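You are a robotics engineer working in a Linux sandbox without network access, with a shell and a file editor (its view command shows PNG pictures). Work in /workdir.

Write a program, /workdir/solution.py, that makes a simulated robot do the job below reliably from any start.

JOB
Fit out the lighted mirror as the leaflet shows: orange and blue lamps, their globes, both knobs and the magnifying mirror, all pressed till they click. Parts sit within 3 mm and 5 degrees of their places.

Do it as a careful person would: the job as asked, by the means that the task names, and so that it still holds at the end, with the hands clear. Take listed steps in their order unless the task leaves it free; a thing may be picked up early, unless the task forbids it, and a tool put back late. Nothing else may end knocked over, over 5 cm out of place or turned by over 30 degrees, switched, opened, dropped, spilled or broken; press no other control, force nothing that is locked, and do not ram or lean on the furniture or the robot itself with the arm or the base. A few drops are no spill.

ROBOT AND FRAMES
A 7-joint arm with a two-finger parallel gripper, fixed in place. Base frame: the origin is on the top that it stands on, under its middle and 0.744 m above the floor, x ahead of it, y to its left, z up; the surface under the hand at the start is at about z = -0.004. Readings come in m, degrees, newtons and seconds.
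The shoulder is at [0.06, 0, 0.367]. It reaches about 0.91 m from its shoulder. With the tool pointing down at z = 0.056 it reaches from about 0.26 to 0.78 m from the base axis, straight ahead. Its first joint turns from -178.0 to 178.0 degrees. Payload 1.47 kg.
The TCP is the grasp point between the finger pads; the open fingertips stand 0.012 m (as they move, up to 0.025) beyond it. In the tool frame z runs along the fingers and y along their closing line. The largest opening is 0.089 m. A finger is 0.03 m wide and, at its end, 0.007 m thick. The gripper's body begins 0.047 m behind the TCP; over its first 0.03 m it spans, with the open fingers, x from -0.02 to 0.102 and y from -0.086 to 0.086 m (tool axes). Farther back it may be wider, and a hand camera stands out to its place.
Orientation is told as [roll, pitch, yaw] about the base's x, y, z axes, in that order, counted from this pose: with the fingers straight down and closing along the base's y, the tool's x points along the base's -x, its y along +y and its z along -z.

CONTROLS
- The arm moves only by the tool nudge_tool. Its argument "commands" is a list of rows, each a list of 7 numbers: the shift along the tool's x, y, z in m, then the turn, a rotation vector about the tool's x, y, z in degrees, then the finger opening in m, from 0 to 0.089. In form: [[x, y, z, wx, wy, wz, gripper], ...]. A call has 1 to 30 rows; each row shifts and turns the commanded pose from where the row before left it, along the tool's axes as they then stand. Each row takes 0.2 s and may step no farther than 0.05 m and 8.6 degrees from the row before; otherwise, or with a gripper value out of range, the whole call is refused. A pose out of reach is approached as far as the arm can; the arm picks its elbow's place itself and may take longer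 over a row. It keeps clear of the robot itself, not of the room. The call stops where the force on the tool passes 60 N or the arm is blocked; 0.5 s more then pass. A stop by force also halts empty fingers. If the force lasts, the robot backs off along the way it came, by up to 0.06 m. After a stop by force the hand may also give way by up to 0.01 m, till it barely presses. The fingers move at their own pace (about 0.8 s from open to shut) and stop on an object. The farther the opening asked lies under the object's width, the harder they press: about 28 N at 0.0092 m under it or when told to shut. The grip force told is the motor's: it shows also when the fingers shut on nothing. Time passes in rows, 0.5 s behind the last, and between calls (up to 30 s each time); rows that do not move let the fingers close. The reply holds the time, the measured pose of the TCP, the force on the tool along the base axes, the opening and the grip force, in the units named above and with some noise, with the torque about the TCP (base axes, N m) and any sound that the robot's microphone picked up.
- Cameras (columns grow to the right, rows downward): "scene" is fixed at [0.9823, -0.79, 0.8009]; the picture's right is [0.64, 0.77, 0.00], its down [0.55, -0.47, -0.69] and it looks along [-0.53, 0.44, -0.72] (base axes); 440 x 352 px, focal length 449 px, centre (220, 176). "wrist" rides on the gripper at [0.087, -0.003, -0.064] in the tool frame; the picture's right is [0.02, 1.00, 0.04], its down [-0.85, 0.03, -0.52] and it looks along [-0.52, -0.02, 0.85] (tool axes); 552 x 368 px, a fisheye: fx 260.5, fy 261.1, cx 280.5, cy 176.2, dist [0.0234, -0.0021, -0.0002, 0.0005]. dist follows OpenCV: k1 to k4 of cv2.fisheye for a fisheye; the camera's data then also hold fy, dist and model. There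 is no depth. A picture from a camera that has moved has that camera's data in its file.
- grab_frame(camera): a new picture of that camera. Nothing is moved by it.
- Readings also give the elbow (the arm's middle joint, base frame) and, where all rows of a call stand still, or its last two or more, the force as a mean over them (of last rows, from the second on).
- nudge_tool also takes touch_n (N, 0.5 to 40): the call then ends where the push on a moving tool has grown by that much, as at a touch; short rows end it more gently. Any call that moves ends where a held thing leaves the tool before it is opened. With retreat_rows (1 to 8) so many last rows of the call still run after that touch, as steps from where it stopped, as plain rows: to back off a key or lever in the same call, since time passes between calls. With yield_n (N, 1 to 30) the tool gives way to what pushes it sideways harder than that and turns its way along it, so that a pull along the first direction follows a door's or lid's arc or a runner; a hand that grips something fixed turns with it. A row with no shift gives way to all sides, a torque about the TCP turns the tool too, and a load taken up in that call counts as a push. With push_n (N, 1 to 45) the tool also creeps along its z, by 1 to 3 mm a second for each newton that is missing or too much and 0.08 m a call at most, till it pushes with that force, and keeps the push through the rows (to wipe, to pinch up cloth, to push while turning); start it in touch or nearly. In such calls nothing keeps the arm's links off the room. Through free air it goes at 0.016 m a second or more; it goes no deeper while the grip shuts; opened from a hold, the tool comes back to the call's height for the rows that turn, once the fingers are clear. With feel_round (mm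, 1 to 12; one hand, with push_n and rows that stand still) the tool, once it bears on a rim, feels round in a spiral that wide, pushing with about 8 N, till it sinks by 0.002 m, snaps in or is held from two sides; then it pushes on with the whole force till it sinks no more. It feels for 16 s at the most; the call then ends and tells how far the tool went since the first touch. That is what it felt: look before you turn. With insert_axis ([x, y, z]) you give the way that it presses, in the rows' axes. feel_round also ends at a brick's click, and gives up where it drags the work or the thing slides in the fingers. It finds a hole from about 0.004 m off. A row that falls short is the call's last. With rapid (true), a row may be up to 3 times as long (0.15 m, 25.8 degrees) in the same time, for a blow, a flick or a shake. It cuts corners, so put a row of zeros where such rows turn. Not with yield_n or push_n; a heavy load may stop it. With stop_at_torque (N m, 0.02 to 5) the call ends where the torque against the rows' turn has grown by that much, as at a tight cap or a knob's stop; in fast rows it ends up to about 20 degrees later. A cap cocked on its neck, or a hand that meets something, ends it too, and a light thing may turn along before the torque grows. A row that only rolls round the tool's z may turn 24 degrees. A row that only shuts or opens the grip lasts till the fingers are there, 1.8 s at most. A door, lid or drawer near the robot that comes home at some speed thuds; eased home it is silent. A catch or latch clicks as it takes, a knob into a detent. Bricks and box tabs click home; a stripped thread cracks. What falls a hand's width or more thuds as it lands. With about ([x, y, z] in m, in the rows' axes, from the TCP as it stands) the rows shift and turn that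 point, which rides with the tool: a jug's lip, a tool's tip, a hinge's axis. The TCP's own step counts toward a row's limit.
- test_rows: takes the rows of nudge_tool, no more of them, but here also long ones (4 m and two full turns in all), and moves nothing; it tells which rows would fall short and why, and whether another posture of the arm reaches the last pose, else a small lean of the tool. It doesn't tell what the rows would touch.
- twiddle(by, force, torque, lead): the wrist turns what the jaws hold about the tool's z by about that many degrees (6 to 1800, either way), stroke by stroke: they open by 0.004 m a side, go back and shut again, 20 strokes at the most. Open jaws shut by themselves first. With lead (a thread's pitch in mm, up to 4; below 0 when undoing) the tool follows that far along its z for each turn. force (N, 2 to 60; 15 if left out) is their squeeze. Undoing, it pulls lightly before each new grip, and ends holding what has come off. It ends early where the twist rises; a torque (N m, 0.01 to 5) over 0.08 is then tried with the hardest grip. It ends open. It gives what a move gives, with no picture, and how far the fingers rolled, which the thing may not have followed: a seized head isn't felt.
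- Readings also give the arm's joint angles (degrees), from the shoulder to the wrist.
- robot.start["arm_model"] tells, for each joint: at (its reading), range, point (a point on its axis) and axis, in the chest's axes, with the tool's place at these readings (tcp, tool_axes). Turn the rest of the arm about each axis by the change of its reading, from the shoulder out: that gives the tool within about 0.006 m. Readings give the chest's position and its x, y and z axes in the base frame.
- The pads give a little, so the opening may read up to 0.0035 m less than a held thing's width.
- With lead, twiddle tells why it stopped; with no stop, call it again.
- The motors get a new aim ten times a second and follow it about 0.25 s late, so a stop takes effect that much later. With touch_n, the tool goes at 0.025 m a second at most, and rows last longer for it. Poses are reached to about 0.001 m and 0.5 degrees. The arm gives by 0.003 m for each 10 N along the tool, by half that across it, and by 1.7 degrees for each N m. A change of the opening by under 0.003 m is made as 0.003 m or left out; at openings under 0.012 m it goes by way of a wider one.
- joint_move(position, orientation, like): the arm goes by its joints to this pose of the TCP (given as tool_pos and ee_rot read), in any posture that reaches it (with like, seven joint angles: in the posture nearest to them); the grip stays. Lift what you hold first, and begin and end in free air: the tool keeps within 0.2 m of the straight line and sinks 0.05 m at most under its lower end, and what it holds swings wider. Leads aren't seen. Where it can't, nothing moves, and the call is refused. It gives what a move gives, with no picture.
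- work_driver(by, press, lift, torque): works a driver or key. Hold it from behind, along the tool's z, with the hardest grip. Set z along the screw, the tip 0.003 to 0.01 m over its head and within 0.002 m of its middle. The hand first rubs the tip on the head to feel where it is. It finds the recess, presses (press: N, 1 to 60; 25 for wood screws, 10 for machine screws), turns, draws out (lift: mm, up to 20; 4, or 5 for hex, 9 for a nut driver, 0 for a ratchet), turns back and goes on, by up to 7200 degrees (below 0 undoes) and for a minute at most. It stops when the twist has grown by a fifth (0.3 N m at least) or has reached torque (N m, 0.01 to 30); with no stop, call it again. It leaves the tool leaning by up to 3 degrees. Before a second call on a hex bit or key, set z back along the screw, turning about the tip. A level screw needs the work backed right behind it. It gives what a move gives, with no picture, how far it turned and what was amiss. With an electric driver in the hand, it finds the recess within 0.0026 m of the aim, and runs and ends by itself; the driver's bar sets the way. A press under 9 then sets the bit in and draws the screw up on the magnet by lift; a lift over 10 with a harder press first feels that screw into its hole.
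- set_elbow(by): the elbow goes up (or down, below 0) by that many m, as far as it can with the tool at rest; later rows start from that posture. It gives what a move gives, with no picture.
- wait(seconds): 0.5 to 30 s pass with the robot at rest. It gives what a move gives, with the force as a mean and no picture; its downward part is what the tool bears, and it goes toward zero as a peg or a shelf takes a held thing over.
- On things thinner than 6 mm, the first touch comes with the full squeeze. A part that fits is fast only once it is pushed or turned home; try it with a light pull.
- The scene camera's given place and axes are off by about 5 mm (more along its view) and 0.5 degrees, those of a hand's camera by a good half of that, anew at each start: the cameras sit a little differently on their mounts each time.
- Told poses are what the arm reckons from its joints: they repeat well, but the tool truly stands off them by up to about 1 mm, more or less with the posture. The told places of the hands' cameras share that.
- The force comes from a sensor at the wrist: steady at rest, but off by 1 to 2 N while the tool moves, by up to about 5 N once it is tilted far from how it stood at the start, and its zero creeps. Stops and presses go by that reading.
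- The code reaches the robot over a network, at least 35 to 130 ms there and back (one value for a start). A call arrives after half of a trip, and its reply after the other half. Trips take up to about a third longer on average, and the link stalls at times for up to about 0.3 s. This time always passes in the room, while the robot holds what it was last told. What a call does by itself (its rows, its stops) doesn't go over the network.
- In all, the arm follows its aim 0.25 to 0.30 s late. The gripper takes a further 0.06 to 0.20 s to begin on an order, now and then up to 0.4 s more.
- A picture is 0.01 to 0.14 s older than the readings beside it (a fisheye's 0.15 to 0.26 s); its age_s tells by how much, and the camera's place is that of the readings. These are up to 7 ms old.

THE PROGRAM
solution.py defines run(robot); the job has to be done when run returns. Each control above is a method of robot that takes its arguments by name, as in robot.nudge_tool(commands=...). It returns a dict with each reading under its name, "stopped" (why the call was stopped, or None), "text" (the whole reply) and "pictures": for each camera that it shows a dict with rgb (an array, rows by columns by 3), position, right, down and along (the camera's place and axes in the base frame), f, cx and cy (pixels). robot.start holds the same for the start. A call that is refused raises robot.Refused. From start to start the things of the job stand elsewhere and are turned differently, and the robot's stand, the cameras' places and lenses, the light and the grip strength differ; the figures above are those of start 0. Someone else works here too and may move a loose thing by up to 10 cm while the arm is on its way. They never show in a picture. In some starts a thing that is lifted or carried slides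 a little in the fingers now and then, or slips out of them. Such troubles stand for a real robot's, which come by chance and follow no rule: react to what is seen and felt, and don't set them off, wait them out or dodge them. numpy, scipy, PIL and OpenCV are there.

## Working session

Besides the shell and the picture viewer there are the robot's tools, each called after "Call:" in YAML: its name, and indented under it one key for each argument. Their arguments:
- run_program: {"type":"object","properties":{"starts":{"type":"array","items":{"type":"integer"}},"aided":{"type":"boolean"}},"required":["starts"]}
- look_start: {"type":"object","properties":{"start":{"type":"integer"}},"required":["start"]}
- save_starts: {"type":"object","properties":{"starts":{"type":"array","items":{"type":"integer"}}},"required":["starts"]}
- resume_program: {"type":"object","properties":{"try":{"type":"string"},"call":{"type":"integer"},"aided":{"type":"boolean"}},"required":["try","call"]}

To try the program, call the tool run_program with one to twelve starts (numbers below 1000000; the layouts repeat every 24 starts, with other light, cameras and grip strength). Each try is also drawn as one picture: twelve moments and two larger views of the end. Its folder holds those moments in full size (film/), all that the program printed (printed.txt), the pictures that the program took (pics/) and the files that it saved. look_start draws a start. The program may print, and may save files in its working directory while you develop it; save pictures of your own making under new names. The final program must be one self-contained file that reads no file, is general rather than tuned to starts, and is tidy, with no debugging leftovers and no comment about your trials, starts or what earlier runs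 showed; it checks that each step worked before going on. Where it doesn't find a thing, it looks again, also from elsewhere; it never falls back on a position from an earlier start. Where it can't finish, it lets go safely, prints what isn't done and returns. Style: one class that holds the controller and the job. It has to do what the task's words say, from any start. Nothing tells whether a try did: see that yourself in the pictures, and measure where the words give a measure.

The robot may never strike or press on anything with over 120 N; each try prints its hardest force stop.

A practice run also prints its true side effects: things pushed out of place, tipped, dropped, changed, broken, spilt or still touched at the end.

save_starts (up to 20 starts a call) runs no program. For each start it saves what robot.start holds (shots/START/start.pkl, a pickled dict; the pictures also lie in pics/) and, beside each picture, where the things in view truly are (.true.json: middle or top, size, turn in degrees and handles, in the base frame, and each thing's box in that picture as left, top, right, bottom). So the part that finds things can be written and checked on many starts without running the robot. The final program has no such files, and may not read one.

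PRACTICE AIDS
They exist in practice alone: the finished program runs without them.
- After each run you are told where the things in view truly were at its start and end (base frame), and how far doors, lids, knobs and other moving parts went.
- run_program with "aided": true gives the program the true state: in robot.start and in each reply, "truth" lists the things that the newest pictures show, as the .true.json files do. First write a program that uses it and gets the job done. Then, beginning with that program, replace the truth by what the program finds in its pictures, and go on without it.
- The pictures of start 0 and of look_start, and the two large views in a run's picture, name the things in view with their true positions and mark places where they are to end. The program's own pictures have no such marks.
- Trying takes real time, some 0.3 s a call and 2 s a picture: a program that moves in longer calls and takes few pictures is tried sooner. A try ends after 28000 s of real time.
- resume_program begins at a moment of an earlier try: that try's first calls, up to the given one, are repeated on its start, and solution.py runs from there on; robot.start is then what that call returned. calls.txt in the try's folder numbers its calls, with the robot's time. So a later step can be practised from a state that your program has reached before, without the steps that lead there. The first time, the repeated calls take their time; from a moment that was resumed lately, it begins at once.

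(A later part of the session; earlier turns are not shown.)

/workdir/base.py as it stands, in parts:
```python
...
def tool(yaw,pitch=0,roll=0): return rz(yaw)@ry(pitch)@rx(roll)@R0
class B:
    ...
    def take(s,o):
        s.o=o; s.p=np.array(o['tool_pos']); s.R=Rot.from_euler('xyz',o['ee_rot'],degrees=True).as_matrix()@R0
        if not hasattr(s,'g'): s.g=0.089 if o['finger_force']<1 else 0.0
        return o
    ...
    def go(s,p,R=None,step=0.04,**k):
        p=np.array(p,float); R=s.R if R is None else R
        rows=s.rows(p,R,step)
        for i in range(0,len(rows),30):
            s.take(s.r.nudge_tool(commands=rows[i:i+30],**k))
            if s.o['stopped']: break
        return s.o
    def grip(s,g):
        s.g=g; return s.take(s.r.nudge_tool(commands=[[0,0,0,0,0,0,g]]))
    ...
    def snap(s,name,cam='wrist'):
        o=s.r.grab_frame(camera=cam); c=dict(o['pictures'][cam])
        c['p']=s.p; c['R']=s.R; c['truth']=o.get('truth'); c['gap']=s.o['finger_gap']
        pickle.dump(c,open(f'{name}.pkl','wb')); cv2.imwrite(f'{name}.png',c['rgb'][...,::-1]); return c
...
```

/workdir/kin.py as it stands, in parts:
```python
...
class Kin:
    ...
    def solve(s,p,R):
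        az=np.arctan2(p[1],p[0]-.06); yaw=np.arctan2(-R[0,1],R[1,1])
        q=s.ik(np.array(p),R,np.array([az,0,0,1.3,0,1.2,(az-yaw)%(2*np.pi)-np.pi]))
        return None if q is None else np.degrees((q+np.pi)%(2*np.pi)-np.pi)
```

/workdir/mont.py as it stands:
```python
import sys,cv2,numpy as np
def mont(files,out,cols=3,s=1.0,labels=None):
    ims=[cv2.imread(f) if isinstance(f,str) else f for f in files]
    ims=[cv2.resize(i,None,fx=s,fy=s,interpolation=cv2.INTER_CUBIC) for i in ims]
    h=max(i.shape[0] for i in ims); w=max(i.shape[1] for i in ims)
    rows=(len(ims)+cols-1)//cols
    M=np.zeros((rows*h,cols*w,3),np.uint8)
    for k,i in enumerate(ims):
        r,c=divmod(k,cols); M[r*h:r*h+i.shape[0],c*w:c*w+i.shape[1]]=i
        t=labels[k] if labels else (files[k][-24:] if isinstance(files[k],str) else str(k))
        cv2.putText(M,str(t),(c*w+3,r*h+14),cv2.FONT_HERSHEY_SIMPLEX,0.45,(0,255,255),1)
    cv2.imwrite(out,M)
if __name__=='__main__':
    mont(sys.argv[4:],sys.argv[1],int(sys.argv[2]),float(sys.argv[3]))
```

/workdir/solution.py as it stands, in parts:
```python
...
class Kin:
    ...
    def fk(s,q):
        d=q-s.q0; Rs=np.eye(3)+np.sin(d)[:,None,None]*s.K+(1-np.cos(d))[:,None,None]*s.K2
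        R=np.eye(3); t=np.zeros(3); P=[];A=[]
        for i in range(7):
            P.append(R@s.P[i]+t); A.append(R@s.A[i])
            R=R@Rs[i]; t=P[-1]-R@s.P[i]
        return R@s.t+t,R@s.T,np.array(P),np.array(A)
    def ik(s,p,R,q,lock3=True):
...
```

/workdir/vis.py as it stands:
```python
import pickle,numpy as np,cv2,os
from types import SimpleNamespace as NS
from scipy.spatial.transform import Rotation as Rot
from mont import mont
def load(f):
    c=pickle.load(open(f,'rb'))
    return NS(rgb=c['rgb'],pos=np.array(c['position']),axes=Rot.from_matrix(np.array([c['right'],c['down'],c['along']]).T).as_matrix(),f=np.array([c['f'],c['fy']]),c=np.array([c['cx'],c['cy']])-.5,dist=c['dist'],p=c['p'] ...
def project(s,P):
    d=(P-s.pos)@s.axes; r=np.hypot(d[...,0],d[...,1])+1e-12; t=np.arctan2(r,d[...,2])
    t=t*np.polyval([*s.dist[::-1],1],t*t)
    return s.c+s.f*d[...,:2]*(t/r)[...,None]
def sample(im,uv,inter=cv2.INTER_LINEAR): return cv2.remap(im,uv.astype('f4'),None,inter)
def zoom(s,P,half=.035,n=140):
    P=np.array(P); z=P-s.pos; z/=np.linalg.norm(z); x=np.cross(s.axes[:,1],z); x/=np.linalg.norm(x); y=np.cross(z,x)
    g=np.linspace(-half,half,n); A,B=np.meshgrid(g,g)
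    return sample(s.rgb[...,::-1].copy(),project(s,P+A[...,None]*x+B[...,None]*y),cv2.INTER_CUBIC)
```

View /workdir/v/a.png

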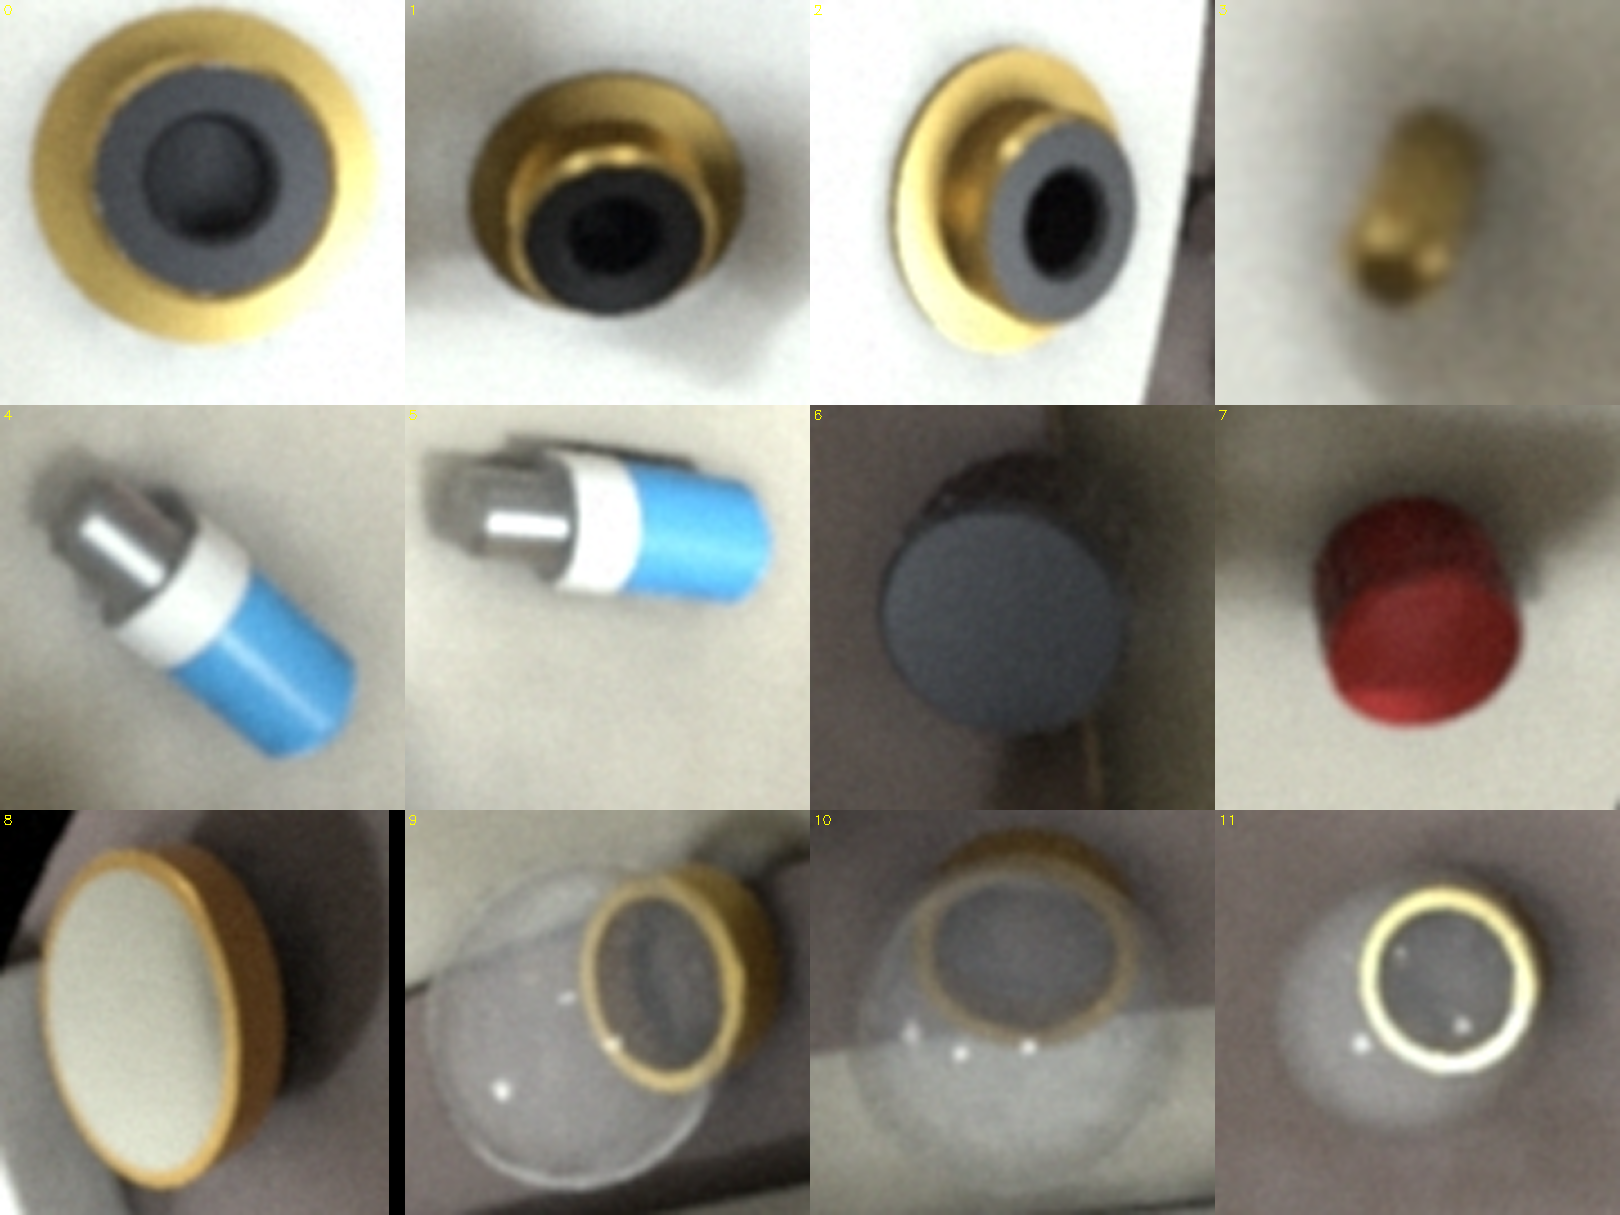

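```bash
cd /workdir; cat > fitlib.py <<'E'
from vis import *
UP=np.array([0,0,1.])
def unit(v): return v/(np.linalg.norm(v,axis=-1,keepdims=True)+1e-12)
def rv(v): return Rot.from_rotvec(np.asarray(v,float)).as_matrix()
def rz(a): return rv([0,0,np.radians(a)])
TINT=dict(brass=(.5,.5,-1),bore=(-.5,-.5,1),orange=(1,0,-1),blue=(-1,0,1),red=(1,-.5,-.5),dark=(-.2,-.2,-.2),any=(0,0,0))
def outline(*edges):
    rows=[]
    for kind,s,r,side,tint in edges:
        if kind=='wall':
            rows+=[(1,h,r,a,side,*TINT[tint]) for h in np.linspace(*s,max(2,int((s[1]-s[0])/1.7))) for a in (-np.pi/2,np.pi/2)]
        else:
            n=int(np.clip(3*r,12,36))
            rows+=[(2*(kind=='ball'),s,r,a,side,*TINT[tint]) for a in (np.arange(n)+.5)*2*np.pi/n]
    t=np.array(rows,'f4')
    return NS(wall=t[:,0]==1,ball=t[:,0]==2,s=t[:,1:2]/1000,r=t[:,2:3]/1000,cos=np.cos(t[:,3:4]),sin=np.sin(t[:,3:4]),side=t[:,4],tint=t[:,5:])
def edge_points(sh,m,o,a,scale):
    v=unit(sh.pos-o)[:,None]; a=a[:,None]
    e2=unit(np.cross(a,v)); e1=np.cross(e2,a)
    rad=m.cos*np.where(m.ball[:,None],np.cross(e2,v),e1)+m.sin*e2
    P=o[:,None]+scale*(m.s*a+m.r*rad)
    v=unit(sh.pos-P); va=(v*a).sum(-1); vr=(v*rad).sum(-1)
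    rim=~(m.wall|m.ball); cap=va*m.side>0
    seen=~rim|cap|(vr>0)
    N=rad*va[...,None]-a*vr[...,None]
    N=N*np.where(np.abs(m.side)==2,np.sign(va),-np.sign(vr)*m.side)[...,None]
    N=np.where(rim[:,None],unit(N),rad)
    return P,N,seen
def contrast(sh,m,o,a,scale,px):
    P,N,seen=edge_points(sh,m,o,a,scale)
    N=N*(px/sh.f[0]*np.linalg.norm(sh.pos-o,axis=1))[:,None,None]
    ui,uo=project(sh,P-N),project(sh,P+N)
    if not hasattr(sh,'im'):
        sh.im=cv2.GaussianBlur(sh.rgb.astype('f4'),(0,0),.7)+8
        sh.ok=np.ones(sh.rgb.shape[:2],'f4'); sh.ok[225:,60:240]=0; sh.ok[225:,330:500]=0
    i,u=sample(sh.im,ui),sample(sh.im,uo); d=(i-u)/(i+u+1)
    c=(d*m.tint).sum(-1)+.2*np.linalg.norm(d,axis=-1)
    return np.arcsinh(c/.04),seen*sample(sh.ok,ui)*sample(sh.ok,uo)
def score(shots,m,o,a,scale,px=1.3):
    S=W=0
    for sh in shots:
        c,w=contrast(sh,m,o,a,scale,px); S=S+(c*w).sum(1); W=W+w.sum(1)
    return S/(W+3)
def fit(shots,m,o,a,scale,shift,turn=0,n=80,iters=14):
    rng=np.random.default_rng(0); x=np.r_[o,a]
    shift=np.asarray(shift); L=np.zeros((6,6)); L[:3,:3]=shift if shift.ndim==2 else np.eye(3)*shift; L[3:,3:]=turn*(np.eye(3)-np.outer(a,a))
    cov=L@L.T
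    for it in range(iters):
        X=rng.multivariate_normal(x,cov,n); X[0]=x
        s=score(shots,m,X[:,:3],unit(X[:,3:]),scale,max(1.3,3*.8**it))
        E=X[np.argsort(-s)[:n//8]]; D=E-x; cov=.3*cov+.7*D.T@D/len(D); x=E.mean(0)
    return x[:3],unit(x[3:]),s.max()
def draw(sh,m,o,a,scale,half=45,k=4):
    P,N,seen=edge_points(sh,m,o[None],a[None],scale); uv=project(sh,P[0]); un=project(sh,P[0]+N[0]*.001)
    c=(uv.max(0)+uv.min(0))/2; M=np.array([[k,0,k*(half-c[0])],[0,k,k*(half-c[1])]])
    im=cv2.warpAffine(sh.rgb[...,::-1].copy(),M,(int(2*half*k),)*2,flags=cv2.INTER_CUBIC)
    for p,q in zip(uv[seen[0]],un[seen[0]]):
        p=(M@[*p,1]).round().astype(int).tolist(); q=(M@[*q,1]).round().astype(int).tolist(); cv2.line(im,p,q,(0,255,0),1); cv2.circle(im,p,1,(0,0,255),-1)
    return im
def corrected(sh,x):
    s=NS(**vars(sh)); s.pos=sh.pos+sh.R@x[:3]; s.axes=sh.axes@rv(x[3:6]); return s
E
cat > t1.py <<'E'
from fitlib import *
from scipy.optimize import least_squares
import sys,time
np.set_printoptions(precision=2,suppress=True,linewidth=170)
SOCK=outline(('rim',-10.5,15.8,2,'brass'),('rim',0,10.3,2,'dark'),('rim',0,5.5,2,'dark'))
G=np.array([(-106,-57),(-106,10),(-106,77),(-35.5,77),(35.5,77),(106,77),(106,10),(106,-57)])/1000
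cal={}
for st in (0,1,3,5,8,9,12,13,15,18,22,23):
    fr=pickle.load(open(f'runs/008_start{st}/start.pkl','rb'))['truth'][0]; sc=fr['size'][0]/.27
    shots=[load(f'runs/008_start{st}/{n}.pkl') for n in ('c0','c1','c2','c3')]
    C=np.array([*fr['centre'][:2],fr['foot_top_z'][1]]); F=rz(fr['yaw'])
    P0=C+np.c_[G+[0,.012],np.zeros(8)]@F.T*sc
    P0=np.array([fit(shots[:1],SOCK,p,UP,sc,[.005,.005,0])[0] for p in P0])
    obs=[]
    for i,sh in enumerate(shots):
        for j,p in enumerate(P0):
            o,_,s=fit([sh],SOCK,p,UP,sc,[.004,.004,0])
            if contrast(sh,SOCK,o[None],UP[None],sc,1.3)[1].mean()>.95 and s>1: obs.append((i,j,project(sh,o),s))
    def res(x):
        cs=[corrected(s,x) for s in shots]; P=x[6:].reshape(8,3)
        return np.concatenate([project(cs[i],P[j])-uv for i,j,uv,s in obs])
    r=least_squares(res,np.r_[np.zeros(6),P0.ravel()],loss='soft_l1',f_scale=.5,x_scale=.001)
    P=r.x[6:].reshape(8,3); cal[st]=(r.x[:6],P)
    d=P[5:].mean(0)-P[:3].mean(0); yaw=np.degrees(np.arctan2(d[1],d[0])); Q=(P-C)@rz(yaw)*1000/sc
    print(st,len(obs),'rms %.2f'%r.fun.std(),'s %.2f'%min(o[3] for o in obs),r.x[:3]*1000,np.degrees(r.x[3:6]),'yaw %.1f'%(yaw-fr['yaw']),'mean',Q.mean(0),'w',Q[5:,0].mean()-Q[:3,0].mean(),'h',Q[[2,5],1].mean()-Q[[0,7],1].mean())
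    if st<2: print((Q-Q.mean(0)).T)
pickle.dump(cal,open('cal.pkl','wb'))
E
time python3 t1.py
```

```text
0 29 rms 0.30 s 1.28 [-7.44 -0.15 27.29] [ 0.32 -0.15  0.88] yaw -0.9 mean [-1.   36.76 -1.75] w 187.6198085605089 h 119.46488309974288
[[-93.9  -93.85 -93.78 -31.56  31.76  94.52  94.15  92.66]
 [-74.49 -15.1   44.69  44.75  45.06  45.02 -15.21 -74.72]
 [ -0.08   0.96   1.     0.37  -0.4   -1.01  -0.57  -0.27]]
1 26 rms 0.36 s 1.17 [-7.24 -4.16  7.14] [-0.   -0.    1.13] yaw -1.1 mean [-0.28 40.61 -1.12] w 209.1043487712959 h 132.28314282175387
[[-105.06 -104.5  -104.38  -35.     35.57  105.    104.85  103.53]
 [ -82.5   -16.78   49.23   50.01   50.08   49.83  -16.88  -83.  ]
 [  -2.07    0.76    1.99    0.51    0.01   -0.2    -0.34   -0.65]]
3 26 rms 0.31 s 1.23 [  6.62   0.04 -26.95] [ 0.32  0.08 -0.15] yaw -0.1 mean [-0.1  44.82  0.32] w 232.1954472265686 h 147.74726279779784
5 25 rms 0.34 s 1.31 [-8.55 -3.26 22.95] [ 0.22 -0.04 -0.27] yaw 0.6 mean [-0.61 37.3  -1.03] w 191.95792795945923 h 121.2801884139101
8 26 rms 0.32 s 1.25 [ 12.46  -0.72 -42.47] [-0.06 -0.19  0.89] yaw -1.3 mean [-1.16 46.56  0.93] w 245.06635415811354 h 156.10804016276126
9 26 rms 0.44 s 1.31 [ 1.56  0.23 -5.2 ] [ 0.22  0.05 -0.3 ] yaw 0.8 mean [-0.25 42.82  1.24] w 217.85773777954114 h 138.06251188534668
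12 26 rms 0.20 s 1.39 [-23.49   3.1   56.46] [ 0.24 -0.43  0.47] yaw -1.1 mean [ 0.05 31.73 -3.02] w 165.3881833445611 h 105.28858599218617
13 27 rms 0.25 s 1.39 [  7.14   1.5  -32.28] [ 0.2  -0.31  0.98] yaw -0.5 mean [ 0.72 45.63 -1.01] w 235.56736267023672 h 149.69091500511445
15 29 rms 0.34 s 1.37 [  40.43   -2.08 -109.88] [ 0.16 -0.17  1.25] yaw -1.4 mean [-0.2  57.53  2.8 ] w 295.58842334852875 h 188.2591387549584
18 29 rms 0.29 s 1.26 [-2.97 -0.   -1.83] [-0.01  0.11  0.07] yaw 0.3 mean [-0.3  40.8  -0.08] w 210.622575501545 h 134.42825386106034
22 28 rms 0.18 s 1.22 [  57.88   -0.59 -163.9 ] [-0.   -0.01  0.4 ] yaw -0.5 mean [ 0.69 66.48  4.05] w 346.40410834463444 h 220.2074769600139
23 28 rms 0.28 s 1.44 [-25.02  -0.41  53.37] [-0.07 -0.24  1.17] yaw -1.2 mean [ 0.29 31.37 -3.06] w 161.25475051171236 h 102.79653946386168
real	0m14.723s
user	0m14.829s
sys	0m0.076s
```

```bash
cd /workdir; sed -i "s/for n in ('c0','c1','c2','c3')/for n in ('c0','c1','c2','c3','s00','s10','s11','s12','s20','o')/; s/and s>1:/and s>.6:/" t1.py; time python3 t1.py
```

```text
0 77 rms 0.30 s 1.28 [ 3.98 -0.52 -1.87] [ 0.13  0.   -0.03] yaw -0.1 mean [-1.26 41.47 -0.65] w 212.25255595335244 h 134.56649966630215
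[[-106.01 -106.22 -106.13  -35.82   35.8   106.47  106.29  105.62]
 [ -84.12  -17.01   50.42   50.62   50.8    50.51  -17.14  -84.08]
 [  -1.26    0.35    0.71    0.46    0.28    0.51    0.27   -1.31]]
1 74 rms 0.32 s 1.17 [-6.2  -3.88  3.24] [-0.01  0.2   0.01] yaw -0.1 mean [-0.28 41.21 -0.94] w 212.18024162167342 h 134.21367942596967
[[-106.08 -106.14 -106.14  -35.72   35.92  106.26  106.21  105.7 ]
 [ -83.79  -17.08   50.18   50.72   50.64   50.42  -17.06  -84.04]
 [  -2.35    0.3     1.01    0.5     0.51    0.75    0.3    -1.02]]
3 74 rms 0.31 s 1.23 [-2.06  0.82 -2.55] [ 0.34  0.03 -0.32] yaw 0.0 mean [ 0.01 40.93 -0.58] w 212.1961307630884 h 134.66939571200112
5 73 rms 0.31 s 1.31 [-0.58 -1.61 -0.74] [ 0.34 -0.48  0.38] yaw -0.1 mean [-0.35 41.2  -0.47] w 211.8276365505402 h 134.25665933943276
8 74 rms 0.34 s 1.25 [-1.59 -2.13 -2.89] [-0.12  0.12  0.05] yaw -0.5 mean [-1.15 40.08 -1.07] w 212.64379175524033 h 135.07241659414382
9 74 rms 0.41 s 1.31 [-2.45  2.56  2.6 ] [ 0.47 -0.5  -0.  ] yaw 0.5 mean [-0.16 41.58  0.59] w 211.1925542110355 h 134.07727513711555
12 74 rms 0.29 s 1.39 [-2.58  1.45  0.3 ] [ 0.28  0.01 -0.26] yaw -0.4 mean [-0.06 40.56 -1.36] w 211.86151979478262 h 134.5019040109758
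13 75 rms 0.28 s 1.39 [-2.01  1.12 -3.24] [ 0.05 -0.05 -0.19] yaw 0.6 mean [ 0.65 41.1  -2.01] w 211.888915657537 h 134.637649353885
15 77 rms 0.34 s 1.37 [ 3.95 -1.78 -9.39] [ 0.07  0.28 -0.19] yaw 0.0 mean [-0.17 41.4  -0.85] w 212.38984773446708 h 134.91026657030838
18 77 rms 0.28 s 1.26 [-3.1   0.15 -3.6 ] [ 0.12  0.11 -0.07] yaw 0.4 mean [-0.34 41.02 -0.41] w 212.19397674029443 h 134.91624071746384
22 76 rms 0.24 s 1.22 [-0.49  0.4  -2.95] [ 0.11  0.17 -0.11] yaw 0.1 mean [ 0.3  40.65 -0.29] w 212.36693541052384 h 134.65341071389946
23 76 rms 0.29 s 1.39 [-2.3   1.38 -8.89] [-0.05 -0.2   0.31] yaw -0.4 mean [ 0.19 41.17 -0.99] w 212.270789980737 h 134.80160546265432
real	0m30.287s
user	0m30.403s
sys	0m0.056s
```

```bash
cd /workdir; cat > t2.py <<'E'
from fitlib import *
np.set_printoptions(precision=1,suppress=True,linewidth=170)
x,P=pickle.load(open('cal.pkl','rb'))[0]; sc=.273/.27
A={f'a{i}':corrected(load(f'runs/004_start0/a{i}.pkl'),x) for i in range(7)}
A.update({f'a{i}':corrected(load(f'runs/005_start0/a{i}.pkl'),x) for i in range(7,13)})
A.update({n:corrected(load(f'runs/008_start0/{n}.pkl'),x) for n in 'c0 c1 c2 c3 p0 p1 p3'.split()})
ims=[]
def measure(name,edges,items,turn=0,show=4):
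    edges=[list(e) for e in edges]; items=[[[A[n] for n in v.split()],np.array(o),np.array(a,float)] for v,o,a in items]
    for it in range(3):
        m=outline(*edges); loc=[]
        for I in items:
            I[1],I[2],s=fit(I[0],m,I[1],I[2],sc,[.002]*3,turn)
            if it==2: print('  ',I[1]*1000,I[2]*57.3,round(s,2))
            for sh in I[0]:
                if np.linalg.norm(sh.pos-I[1])<.22: loc.append((sh,fit([sh],m,I[1],I[2],sc,[.0005,.0005,0])[0],I[2]))
        for k,e in enumerate(edges):
            best=[]
            for ds in ([0] if k==0 or e[0]=='wall' else np.arange(-1.2,1.3,.3)):
                for dr in np.arange(-.6,.7,.15):
                    f=[e[0],e[1] if e[0]=='wall' else round(float(e[1]+ds),2),round(float(e[2]+dr),2),*e[3:]]; mm=outline(f)
                    best.append((sum(score([sh],mm,o[None],a[None],sc,1.)[0] for sh,o,a in loc),f))
            edges[k]=max(best)[1]
    print(name,edges)
    for sh,o,a in loc[:show]: ims.append(draw(sh,outline(*edges),o,a,sc,50,3))
d=lambda y:[np.cos(np.radians(y)),np.sin(np.radians(y)),0]
measure('socket',[('rim',0,10.3,2,'dark'),('rim',-10.5,15.8,2,'brass'),('rim',0,5.5,2,'dark')],[('a4 a3 c0 c1',P[6],UP),('a4 a5 c0 c1',P[7],UP),('a5 a6 c0',P[0],UP),('a6 c0 c1',P[1],UP),('a3 c0 c2',P[5],UP)],show=3)
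measure('globe',[('rim',0,13,2,'brass'),('rim',0,11,2,'bore'),('rim',-9,13,0,'brass'),('wall',(-9,0),13,0,'brass'),('ball',13,19.3,0,'any')][:2]+[('rim',-9,13,-1,'brass'),('wall',(-8,-1),13,0,'brass'),('ball',13,19.3,0,'any')],[('a3 a10 a11 c0',[.327,-.226,.013],UP),('a6 p0 p1',[.483,-.486,.013],UP),('a12 p0 a6',[.641,-.569,.013],UP)],show=3)
measure('knob',[('rim',0,11,1,'red'),('wall',(-13,-1),11,0,'red'),('rim',-15,11,-1,'red')],[('a2 a0 p3',[.512,.1,.012],UP)])
measure('mag',[('rim',0,20,2,'bore'),('rim',-1,22,1,'brass'),('rim',-7,22,-1,'brass')],[('a1 a3 a10',[.376,-.104,.02],UP)])
LAMP=lambda c:[('rim',0,7,-1,c),('wall',(1,14),7,0,c),('rim',15.5,7,1,c),('rim',18,4,1,c),('wall',(-6,-1),7.3,0,'any'),('rim',-7,7.3,-1,'any'),('wall',(-16,-8),4.7,0,'any'),('rim',-17,4.7,-1,'any')]
measure('lamp',LAMP('blue'),[('a1 a2 p3',[.457,.1,.003],d(51)),('a1 a0 p3',[.348,.087,.003],d(101)),('a4 a3 p3',[.516,-.094,.011],d(89))],.1,5)
mont(ims,'v/a.png',5,1)
E
time python3 t2.py
```

```text
   [ 451.2 -173.8   38.9] [ 0.   0.  57.3] 2.07
   [ 519.1 -165.9   39.4] [ 0.   0.  57.3] 1.81
   [ 544.6 -378.5   40. ] [ 0.   0.  57.3] 1.91
   [ 477.  -387.    41.4] [ 0.   0.  57.3] 2.08
   [ 383.5 -182.7   39.9] [ 0.   0.  57.3] 2.18
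socket [['rim', 0.0, 10.0, 2, 'dark'], ['rim', -9.0, 15.8, 2, 'brass'], ['rim', -0.9, 5.35, 2, 'dark']]
   [ 327.8 -227.    11.1] [ 0.   0.  57.3] 1.15
   [ 483.4 -486.7   11.6] [ 0.   0.  57.3] 1.27
   [ 642.3 -570.9   19. ] [ 0.   0.  57.3] 0.94
globe [['rim', 0.0, 14.8, 2, 'brass'], ['rim', 0.6, 10.85, 2, 'bore'], ['rim', -9.3, 13.0, -1, 'brass'], ['wall', (-8, -1), 14.5, 0, 'brass'], ['ball', 11.2, 17.65, 0, 'any']]
   [512.5 100.7  10.7] [ 0.   0.  57.3] 1.91
knob [['rim', 0.0, 10.7, 1, 'red'], ['wall', (-13, -1), 11.3, 0, 'red'], ['rim', -14.4, 11.45, -1, 'red']]
   [ 366.4 -110.6   25.2] [ 0.   0.  57.3] 1.92
mag [['rim', 0.0, 20.6, 2, 'bore'], ['rim', 1.7, 21.85, 1, 'brass'], ['rim', -9.7, 23.05, -1, 'brass']]
   [458.7 101.8  -1.4] [30.5 44.7 18.8] 1.38
   [348.   87.5   2.6] [-4.9 57.1  0.7] 1.47
   [515.9 -94.7  11.7] [-3.1 57.2  0.6] 1.63
lamp [['rim', 0.0, 7.15, -1, 'blue'], ['wall', (1, 14), 7.0, 0, 'blue'], ['rim', 14.3, 7.15, 1, 'blue'], ['rim', 15.3, 5.8, 1, 'blue'], ['wall', (-6, -1), 7.45, 0, 'any'], ['rim', -6.4, 5.8, -1, 'any'], ['wall', (-16, -8), 4.55, 0, 'any'], ['rim', -16.1, 5.15, -1, 'any']]
real	0m8.477s
user	0m8.620s
sys	0m0.044s
```

View /workdir/v/a.png

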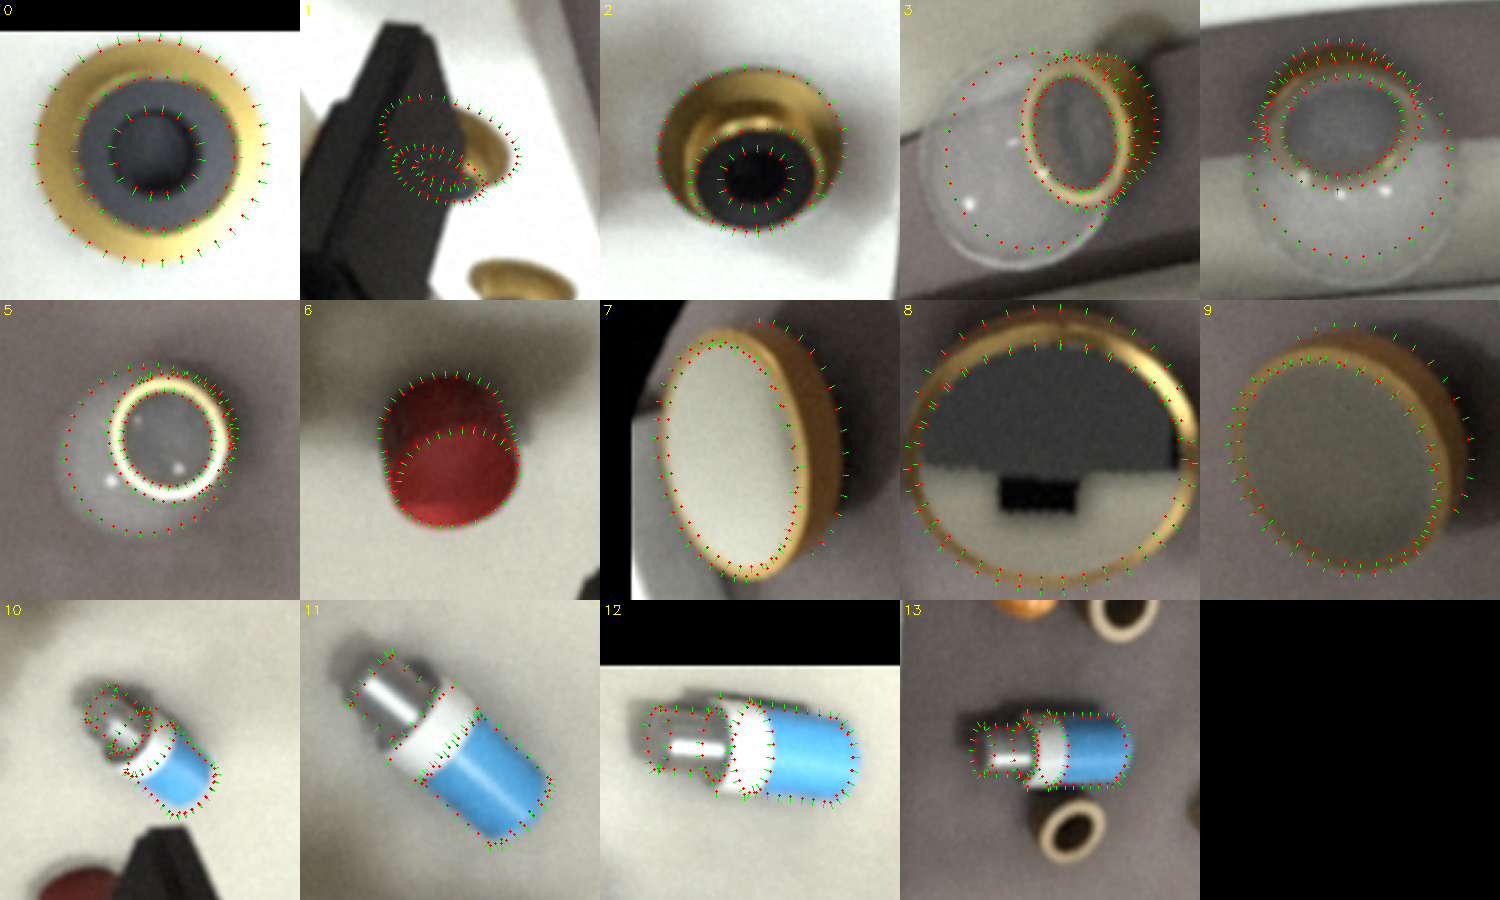

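```bash
cd /workdir
cat > t3.py <<'E'
exec(open('t2.py').read().split("measure('socket'")[0])
measure('pin',[('rim',0,2.2,1,'brass'),('wall',(-8,-1),2.4,0,'brass'),('rim',-9,2.4,-1,'brass')],[('a5 a4 a6 c0 c1',p,UP) for p in ([.596,-.339,.038],[.588,-.277,.038],[.579,-.198,.038])],show=5)
measure('holder',[('rim',0,7,2,'brass'),('rim',0,4.8,2,'dark'),('rim',-7,7,-1,'brass')],[('a4 a2 p3',p,UP) for p in ([.478,-.088,.011],[.535,-.082,.011])],show=5)
mont(ims,'v/a.png',5,1); print((P*1000).round(1).tolist())
E
python3 t3.py
```

```text
   [ 616.4 -330.4   36. ] [ 0.   0.  57.3] 0.63
   [ 607.2 -277.4   40.4] [ 0.   0.  57.3] 0.57
   [ 576.5 -208.2   41.6] [ 0.   0.  57.3] 1.75
pin [['rim', 0.0, 0.4, 1, 'brass'], ['wall', (-8, -1), 2.25, 0, 'brass'], ['rim', -10.8, 2.4, -1, 'brass']]
   [482.2 -87.7  11. ] [ 0.   0.  57.3] 1.93
   [535.5 -83.4  11.3] [ 0.   0.  57.3] 2.02
holder [['rim', 0.0, 7.75, 2, 'brass'], ['rim', 1.8, 4.8, 2, 'dark'], ['rim', -5.8, 8.05, -1, 'brass']]
[[544.8, -379.5, 39.1], [477.5, -387.9, 40.7], [409.8, -395.9, 41.1], [401.0, -325.4, 40.8], [392.2, -253.5, 40.6], [383.9, -182.5, 40.9], [451.9, -174.5, 40.6], [519.1, -167.1, 39.0]]
```

View /workdir/v/a.png

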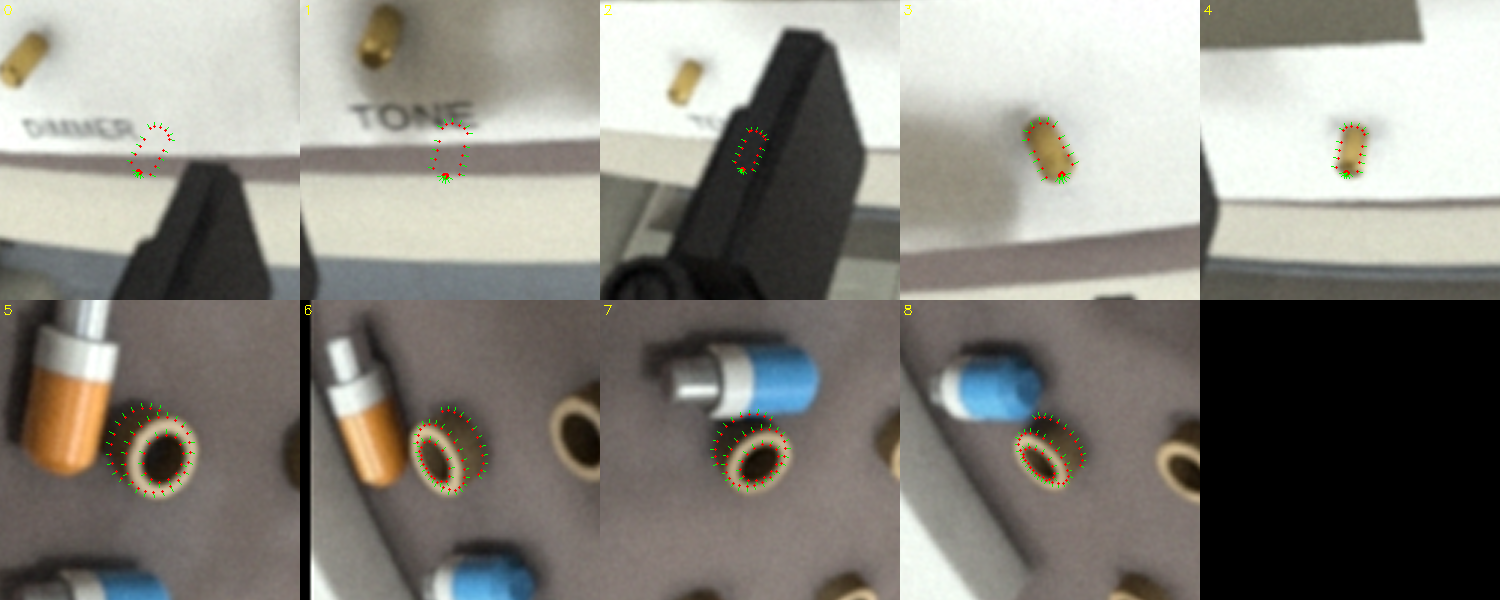

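```bash
cd /workdir; cat > t3.py <<'E'
exec(open('t2.py').read().split("measure('socket'")[0])
m=outline(('rim',0,2.,1,'brass'),('wall',(-9,-1),2.35,0,'brass'),('rim',-10.5,2.35,-1,'brass'))
for p in ([.5938,-.3493,.04],[.5861,-.2867,.04],[.5765,-.2082,.04]):
    o,a,s=fit([A[n] for n in 'a5 a4 c0 c1 c2 c3'.split()],m,np.array(p),UP,sc,[.002]*3); print(o*1000,s,(o-P.mean(0))@rz(96.9)*1000/sc+[0,41,0])
E
python3 t3.py
cat kin.py base.py > solution.py; cat >> solution.py <<'E'
def run(robot):
    b=B(robot); k=Kin(robot.start); UP=np.array([0,0,1.]); ref=[np.zeros(3),np.zeros(3)]
    KN=('clock','tool_pos','ee_rot','ft_force','torque','finger_gap','finger_force','joint angles','elbow','joints allow','chest')
    def L(t=''): print(t,b.o['clock'],((b.p+b.R@ref[0]-ref[1])*1000).round(1),b.o['ft_force'],b.o['finger_gap'],b.o['finger_force'],[l[:230] for l in b.o['text'].split('\n') if not l.startswith(KN) and 'as much as was asked' not in l])
    def jm(p,R): b.jm(p,R,k.solve(p,R))
    def pick(p,R,g):
        jm(p+.1*UP,R); b.grip(g); b.go(p+.01*UP,R); b.go(p,R,step=.003,touch_n=4); b.grip(0); L('grip'); b.go(b.p+.1*UP)
    def probe(T,R,offs,lift,name):
        ref[1]=T; p=T-R@ref[0]; jm(p+.06*UP,R); ex=np.cross(R[:,1],UP); b.go(p+(lift+.004)*UP,R); b.snap(name)
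        for o in offs:
            q=p+(ex*o[0]+R[:,1]*o[1])/1000
            b.go(q+(lift+.003)*UP,R); b.go(q+.004*UP,R,step=.001,touch_n=3); L(o); b.go(q+(lift+.003)*UP,R)
        q=p+ex*.0025; b.go(q+(lift+.003)*UP,R); b.go(q,R,step=.001,touch_n=3); L('touch')
        b.take(robot.nudge_tool(commands=[[0,0,0,0,0,0,0]]*5,push_n=20,feel_round=5,insert_axis=list(b.R.T@-UP))); L('feel')
        b.take(robot.nudge_tool(commands=[[0,0,0,0,0,0,0]]*5,push_n=40,insert_axis=list(b.R.T@-UP))); L('push'); b.snap(name+'2')
        b.grip(b.o['finger_gap']+.012); L('open'); b.go(b.p+.07*UP)
    R=tool(238,50); a=np.array([np.cos(np.radians(238)),np.sin(np.radians(238)),0]); c=np.array([.419,.011,.0112])
    p=c+.0105*a-.0067*UP-R@[-.015,0,.025]; ref[0]=R.T@(c-.0177*a-p); pick(p,R,.03)
    probe(np.array([.5191,-.1665,.031]),tool(90,-40),[(3,0),(-3,0),(2,0),(-2,0),(0,2),(0,-2),(1,0),(-1,0),(0,1),(0,-1)],.01,'lamp')
    R=tool(180,0); c=np.array([.4833,-.4865,.004]); p=c+[0,0,.023+.012]; ref[0]=R.T@(c-p); pick(p,R,.055)
    jm(np.array([.5191,-.1665,.16]),R)
    probe(np.array([.5191,-.1665,.032]),R,[(3,0),(-3,0),(2,0),(-2,0),(1,0),(-1,0)],.009,'globe')
    c=np.array([.5123,.1003,-.004]); p=c+[0,0,.028]; ref[0]=R.T@(c-p); pick(p,R,.04)
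    probe(np.array([.586,-.2867,.031]),R,[(3,0),(-3,0),(2,0),(-2,0),(1,0),(-1,0)],.01,'knob')
    c=np.array([.3664,-.1106,.004]); p=c+[0,0,.032]; ref[0]=R.T@(c-p); pick(p,tool(97),.06)
    probe(np.array([.5765,-.2082,.031]),R,[(3,0),(-3,0),(2,0),(-2,0),(1,0),(-1,0)],.01,'mag')
    b.snap('end')
E
```

```text
[ 589.2 -349.    41.6] 1.4633873 [-81.4 -90.3   1.3]
[ 581.9 -286.2   41.2] 1.3417978 [-18.8 -90.6   0.9]
[ 576.7 -208.2   41.2] 1.4822295 [ 58.4 -94.8   0.8]
```

Call:
run_program:
  starts: [0]
  aided: true

```text
start 0: the program crashed; ended at 14 s after 7 calls; force stops 0; side effects: vanity lamp7 is still touched; picture: runs/009_start0/film.png
truly, at the start (base frame, m): mirror frame middle [0.489, -0.277, 0.022], turned 97.0 degrees; warm lamp middle [0.4, 0.088, 0.003], turned 161.0 degrees; lamp globe middle [0.641, -0.569, 0.025], turned -23.0 degrees; cool lamp middle [0.348, 0.087, 0.003], turned 11.0 degrees; lamp globe middle [0.642, -0.51, 0.025], turned -94.0 degrees; warm lamp middle [0.469, -0.111, 0.011], turned 85.0 degrees; lamp globe middle [0.354, -0.654, 0.014], turned 177.0 degrees; cool lamp middle [0.389, 0.06, 0.003], turned 104.0 degrees; lamp globe middle [0.398, -0.478, 0.025], turned 18.0 degrees; cool lamp middle [0.516, -0.094, 0.011], turned 179.0 degrees; lamp globe middle [0.228, -0.569, 0.017], turned 171.0 degrees; warm lamp middle [0.584, 0.034, 0.011], turned 84.0 degrees; lamp globe middle [0.483, -0.486, 0.025], turned -150.0 degrees; cool lamp middle [0.457, 0.1, 0.003], turned 141.0 degrees; lamp globe middle [0.327, -0.226, 0.025], turned 118.0 degrees; warm lamp middle [0.419, 0.011, 0.011], turned 148.0 degrees
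truly, at the end (base frame, m): mirror frame middle [0.489, -0.277, 0.022], turned 97.0 degrees; warm lamp middle [0.4, 0.088, 0.003], turned 161.0 degrees; lamp globe middle [0.641, -0.569, 0.025], turned -23.0 degrees; cool lamp middle [0.348, 0.087, 0.003], turned 11.0 degrees; lamp globe middle [0.642, -0.51, 0.025], turned -94.0 degrees; warm lamp middle [0.469, -0.111, 0.011], turned 85.0 degrees; lamp globe middle [0.354, -0.654, 0.014], turned 177.0 degrees; cool lamp middle [0.389, 0.06, 0.003], turned 104.0 degrees; lamp globe middle [0.398, -0.478, 0.025], turned 18.0 degrees; cool lamp middle [0.516, -0.094, 0.011], turned 179.0 degrees; lamp globe middle [0.228, -0.569, 0.017], turned 171.0 degrees; warm lamp middle [0.584, 0.034, 0.011], turned 84.0 degrees; lamp globe middle [0.483, -0.486, 0.025], turned -150.0 degrees; cool lamp middle [0.457, 0.1, 0.003], turned 141.0 degrees; lamp globe middle [0.327, -0.226, 0.025], turned 118.0 degrees; warm lamp middle [0.418, 0.012, 0.11], turned 151.0 degrees
grip 12.1 [428.5  26.   11.9] [-0.8, 0.6, 1.3] 0.014 28.1 ['mean force: [-0.85, 0.55, 1.29]']
Traceback (most recent call last):
  File "solution.py", line 97, in run
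    probe(np.array([.5191,-.1665,.031]),tool(90,-40),[(3,0),(-3,0),(2,0),(-2,0),(0,2),(0,-2),(1,0),(-1,0),(0,1),(0,-1)],.01,'lamp')
    ~~~~~^^^^^^^^^^^^^^^^^^^^^^^^^^^^^^^^^^^^^^^^^^^^^^^^^^^^^^^^^^^^^^^^^^^^^^^^^^^^^^^^^^^^^^^^^^^^^^^^^^^^^^^^^^^^^^^^^^^^^^^^^^
  File "solution.py", line 87, in probe
    ref[1]=T; p=T-R@ref[0]; jm(p+.06*UP,R); ex=np.cross(R[:,1],UP); b.go(p+(lift+.004)*UP,R); b.snap(name)
                            ~~^^^^^^^^^^^^
  File "solution.py", line 83, in jm
    def jm(p,R): b.jm(p,R,k.solve(p,R))
                 ~~~~^^^^^^^^^^^^^^^^^^
  File "solution.py", line 71, in jm
    return s.take(s.r.joint_move(position=[float(x) for x in p],orientation=[float(x) for x in e],**k))
                  ~~~~~~~~~~~~~~^^^^^^^^^^^^^^^^^^^^^^^^^^^^^^^^^^^^^^^^^^^^^^^^^^^^^^^^^^^^^^^^^^^^^^
Refused: it found no way there; nothing moved
```

```bash
cd /workdir; python3 - <<'E'
s=open('solution.py').read()
s=s.replace("    def jm(p,R): b.jm(p,R,k.solve(p,R))\n","""    def jm(p,R):
        q=k.solve(p,R); qm=np.radians(q+b.o['joint angles'])/2; pm=(p+b.p)/2; t,Rm=k.fk(qm)[:2]
        if t[2]<pm[2]-.02: b.jm(pm,Rm,np.degrees(k.ik(pm,Rm,qm,False))); print('mid',t-pm)
        b.jm(p,R,q); print(q.round(),b.o['joint angles'])
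""").replace("[.586,-.2867,.031]","[.5819,-.2862,.031]")
open('solution.py','w').write(s)
E
```

```text
(no output)
```

Call:
run_program:
  starts: [0]
  aided: true

```text
start 0: the program crashed; ended at 14 s after 7 calls; force stops 0; side effects: vanity lamp7 is still touched; picture: runs/010_start0/film.png
truly, at the start (base frame, m): mirror frame middle [0.489, -0.277, 0.022], turned 97.0 degrees; warm lamp middle [0.4, 0.088, 0.003], turned 161.0 degrees; lamp globe middle [0.641, -0.569, 0.025], turned -23.0 degrees; cool lamp middle [0.348, 0.087, 0.003], turned 11.0 degrees; lamp globe middle [0.642, -0.51, 0.025], turned -94.0 degrees; warm lamp middle [0.469, -0.111, 0.011], turned 85.0 degrees; lamp globe middle [0.354, -0.654, 0.014], turned 177.0 degrees; cool lamp middle [0.389, 0.06, 0.003], turned 104.0 degrees; lamp globe middle [0.398, -0.478, 0.025], turned 18.0 degrees; cool lamp middle [0.516, -0.094, 0.011], turned 179.0 degrees; lamp globe middle [0.228, -0.569, 0.017], turned 171.0 degrees; warm lamp middle [0.584, 0.034, 0.011], turned 84.0 degrees; lamp globe middle [0.483, -0.486, 0.025], turned -150.0 degrees; cool lamp middle [0.457, 0.1, 0.003], turned 141.0 degrees; lamp globe middle [0.327, -0.226, 0.025], turned 118.0 degrees; warm lamp middle [0.419, 0.011, 0.011], turned 148.0 degrees
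truly, at the end (base frame, m): mirror frame middle [0.489, -0.277, 0.022], turned 97.0 degrees; warm lamp middle [0.4, 0.088, 0.003], turned 161.0 degrees; lamp globe middle [0.641, -0.569, 0.025], turned -23.0 degrees; cool lamp middle [0.348, 0.087, 0.003], turned 11.0 degrees; lamp globe middle [0.642, -0.51, 0.025], turned -94.0 degrees; warm lamp middle [0.469, -0.111, 0.011], turned 85.0 degrees; lamp globe middle [0.354, -0.654, 0.014], turned 177.0 degrees; cool lamp middle [0.389, 0.06, 0.003], turned 104.0 degrees; lamp globe middle [0.398, -0.478, 0.025], turned 18.0 degrees; cool lamp middle [0.516, -0.094, 0.011], turned 179.0 degrees; lamp globe middle [0.228, -0.569, 0.017], turned 171.0 degrees; warm lamp middle [0.584, 0.034, 0.011], turned 84.0 degrees; lamp globe middle [0.483, -0.486, 0.025], turned -150.0 degrees; cool lamp middle [0.457, 0.1, 0.003], turned 141.0 degrees; lamp globe middle [0.327, -0.226, 0.025], turned 118.0 degrees; warm lamp middle [0.419, 0.011, 0.111], turned 150.0 degrees
[ -24.    9.    0.  154.   83.   50. -157.] [-26.3, 8.9, 1.7, 154.0, 82.7, 49.9, -157.4]
grip 12.1 [428.1  26.1  11.7] [-1.3, 0.2, 2.0] 0.014 28.1 ['mean force: [-1.06, 0.13, 1.71]']
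Traceback (most recent call last):
  File "solution.py", line 100, in run
    probe(np.array([.5191,-.1665,.031]),tool(90,-40),[(3,0),(-3,0),(2,0),(-2,0),(0,2),(0,-2),(1,0),(-1,0),(0,1),(0,-1)],.01,'lamp')
    ~~~~~^^^^^^^^^^^^^^^^^^^^^^^^^^^^^^^^^^^^^^^^^^^^^^^^^^^^^^^^^^^^^^^^^^^^^^^^^^^^^^^^^^^^^^^^^^^^^^^^^^^^^^^^^^^^^^^^^^^^^^^^^^
  File "solution.py", line 90, in probe
    ref[1]=T; p=T-R@ref[0]; jm(p+.06*UP,R); ex=np.cross(R[:,1],UP); b.go(p+(lift+.004)*UP,R); b.snap(name)
                            ~~^^^^^^^^^^^^
  File "solution.py", line 86, in jm
    b.jm(p,R,q); print(q.round(),b.o['joint angles'])
    ~~~~^^^^^^^
  File "solution.py", line 71, in jm
    return s.take(s.r.joint_move(position=[float(x) for x in p],orientation=[float(x) for x in e],**k))
                  ~~~~~~~~~~~~~~^^^^^^^^^^^^^^^^^^^^^^^^^^^^^^^^^^^^^^^^^^^^^^^^^^^^^^^^^^^^^^^^^^^^^^
Refused: it found no way there; nothing moved
```

```bash
cd /workdir; python3 -c "
import pickle,numpy as np
from kin import *
from base import *
np.set_printoptions(precision=3,suppress=True)
k=Kin(pickle.load(open(f'shots/0/start.pkl','rb')))
q0=np.array([-26.3, 8.9, 1.7, 154.0, 82.7, 49.9, -157.4]); q1=k.solve([.519,-.187,.128],tool(90,-40)); print(q1)
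for t in np.linspace(0,1,9): print(k.fk(np.radians(q0+(q1-q0)*t))[0])
"
```

```text
[-35.657  39.099   0.     99.191  33.502  71.179  34.842]
[ 0.408 -0.006  0.132]
[ 0.436 -0.02   0.138]
[ 0.459 -0.036  0.142]
[ 0.478 -0.055  0.144]
[ 0.494 -0.076  0.144]
[ 0.505 -0.1    0.142]
[ 0.513 -0.127  0.139]
[ 0.518 -0.156  0.134]
[ 0.519 -0.187  0.128]
```

```bash
cd /workdir; python3 - <<'E'
s=open('solution.py').read()
a=s.index("    def jm(p,R):\n"); z=s.index("    def pick(")
s=s[:a]+"""    def jm(p,R,q=None,d=0):
        q=k.solve(p,R) if q is None else q
        try: b.jm(p,R,q)
        except robot.Refused as e:
            print('refused',b.o['joint angles'],q.round())
            if d>2:
                print(robot.test_rows(commands=b.rows(p,R))['text']); b.go(p,R); return
            qm=(q+b.o['joint angles'])/2; jm(*k.fk(np.radians(qm))[:2],qm,d+1); jm(p,R,q,d+1)
"""+s[z:]
open('solution.py','w').write(s)
E
```

```text
(no output)
```

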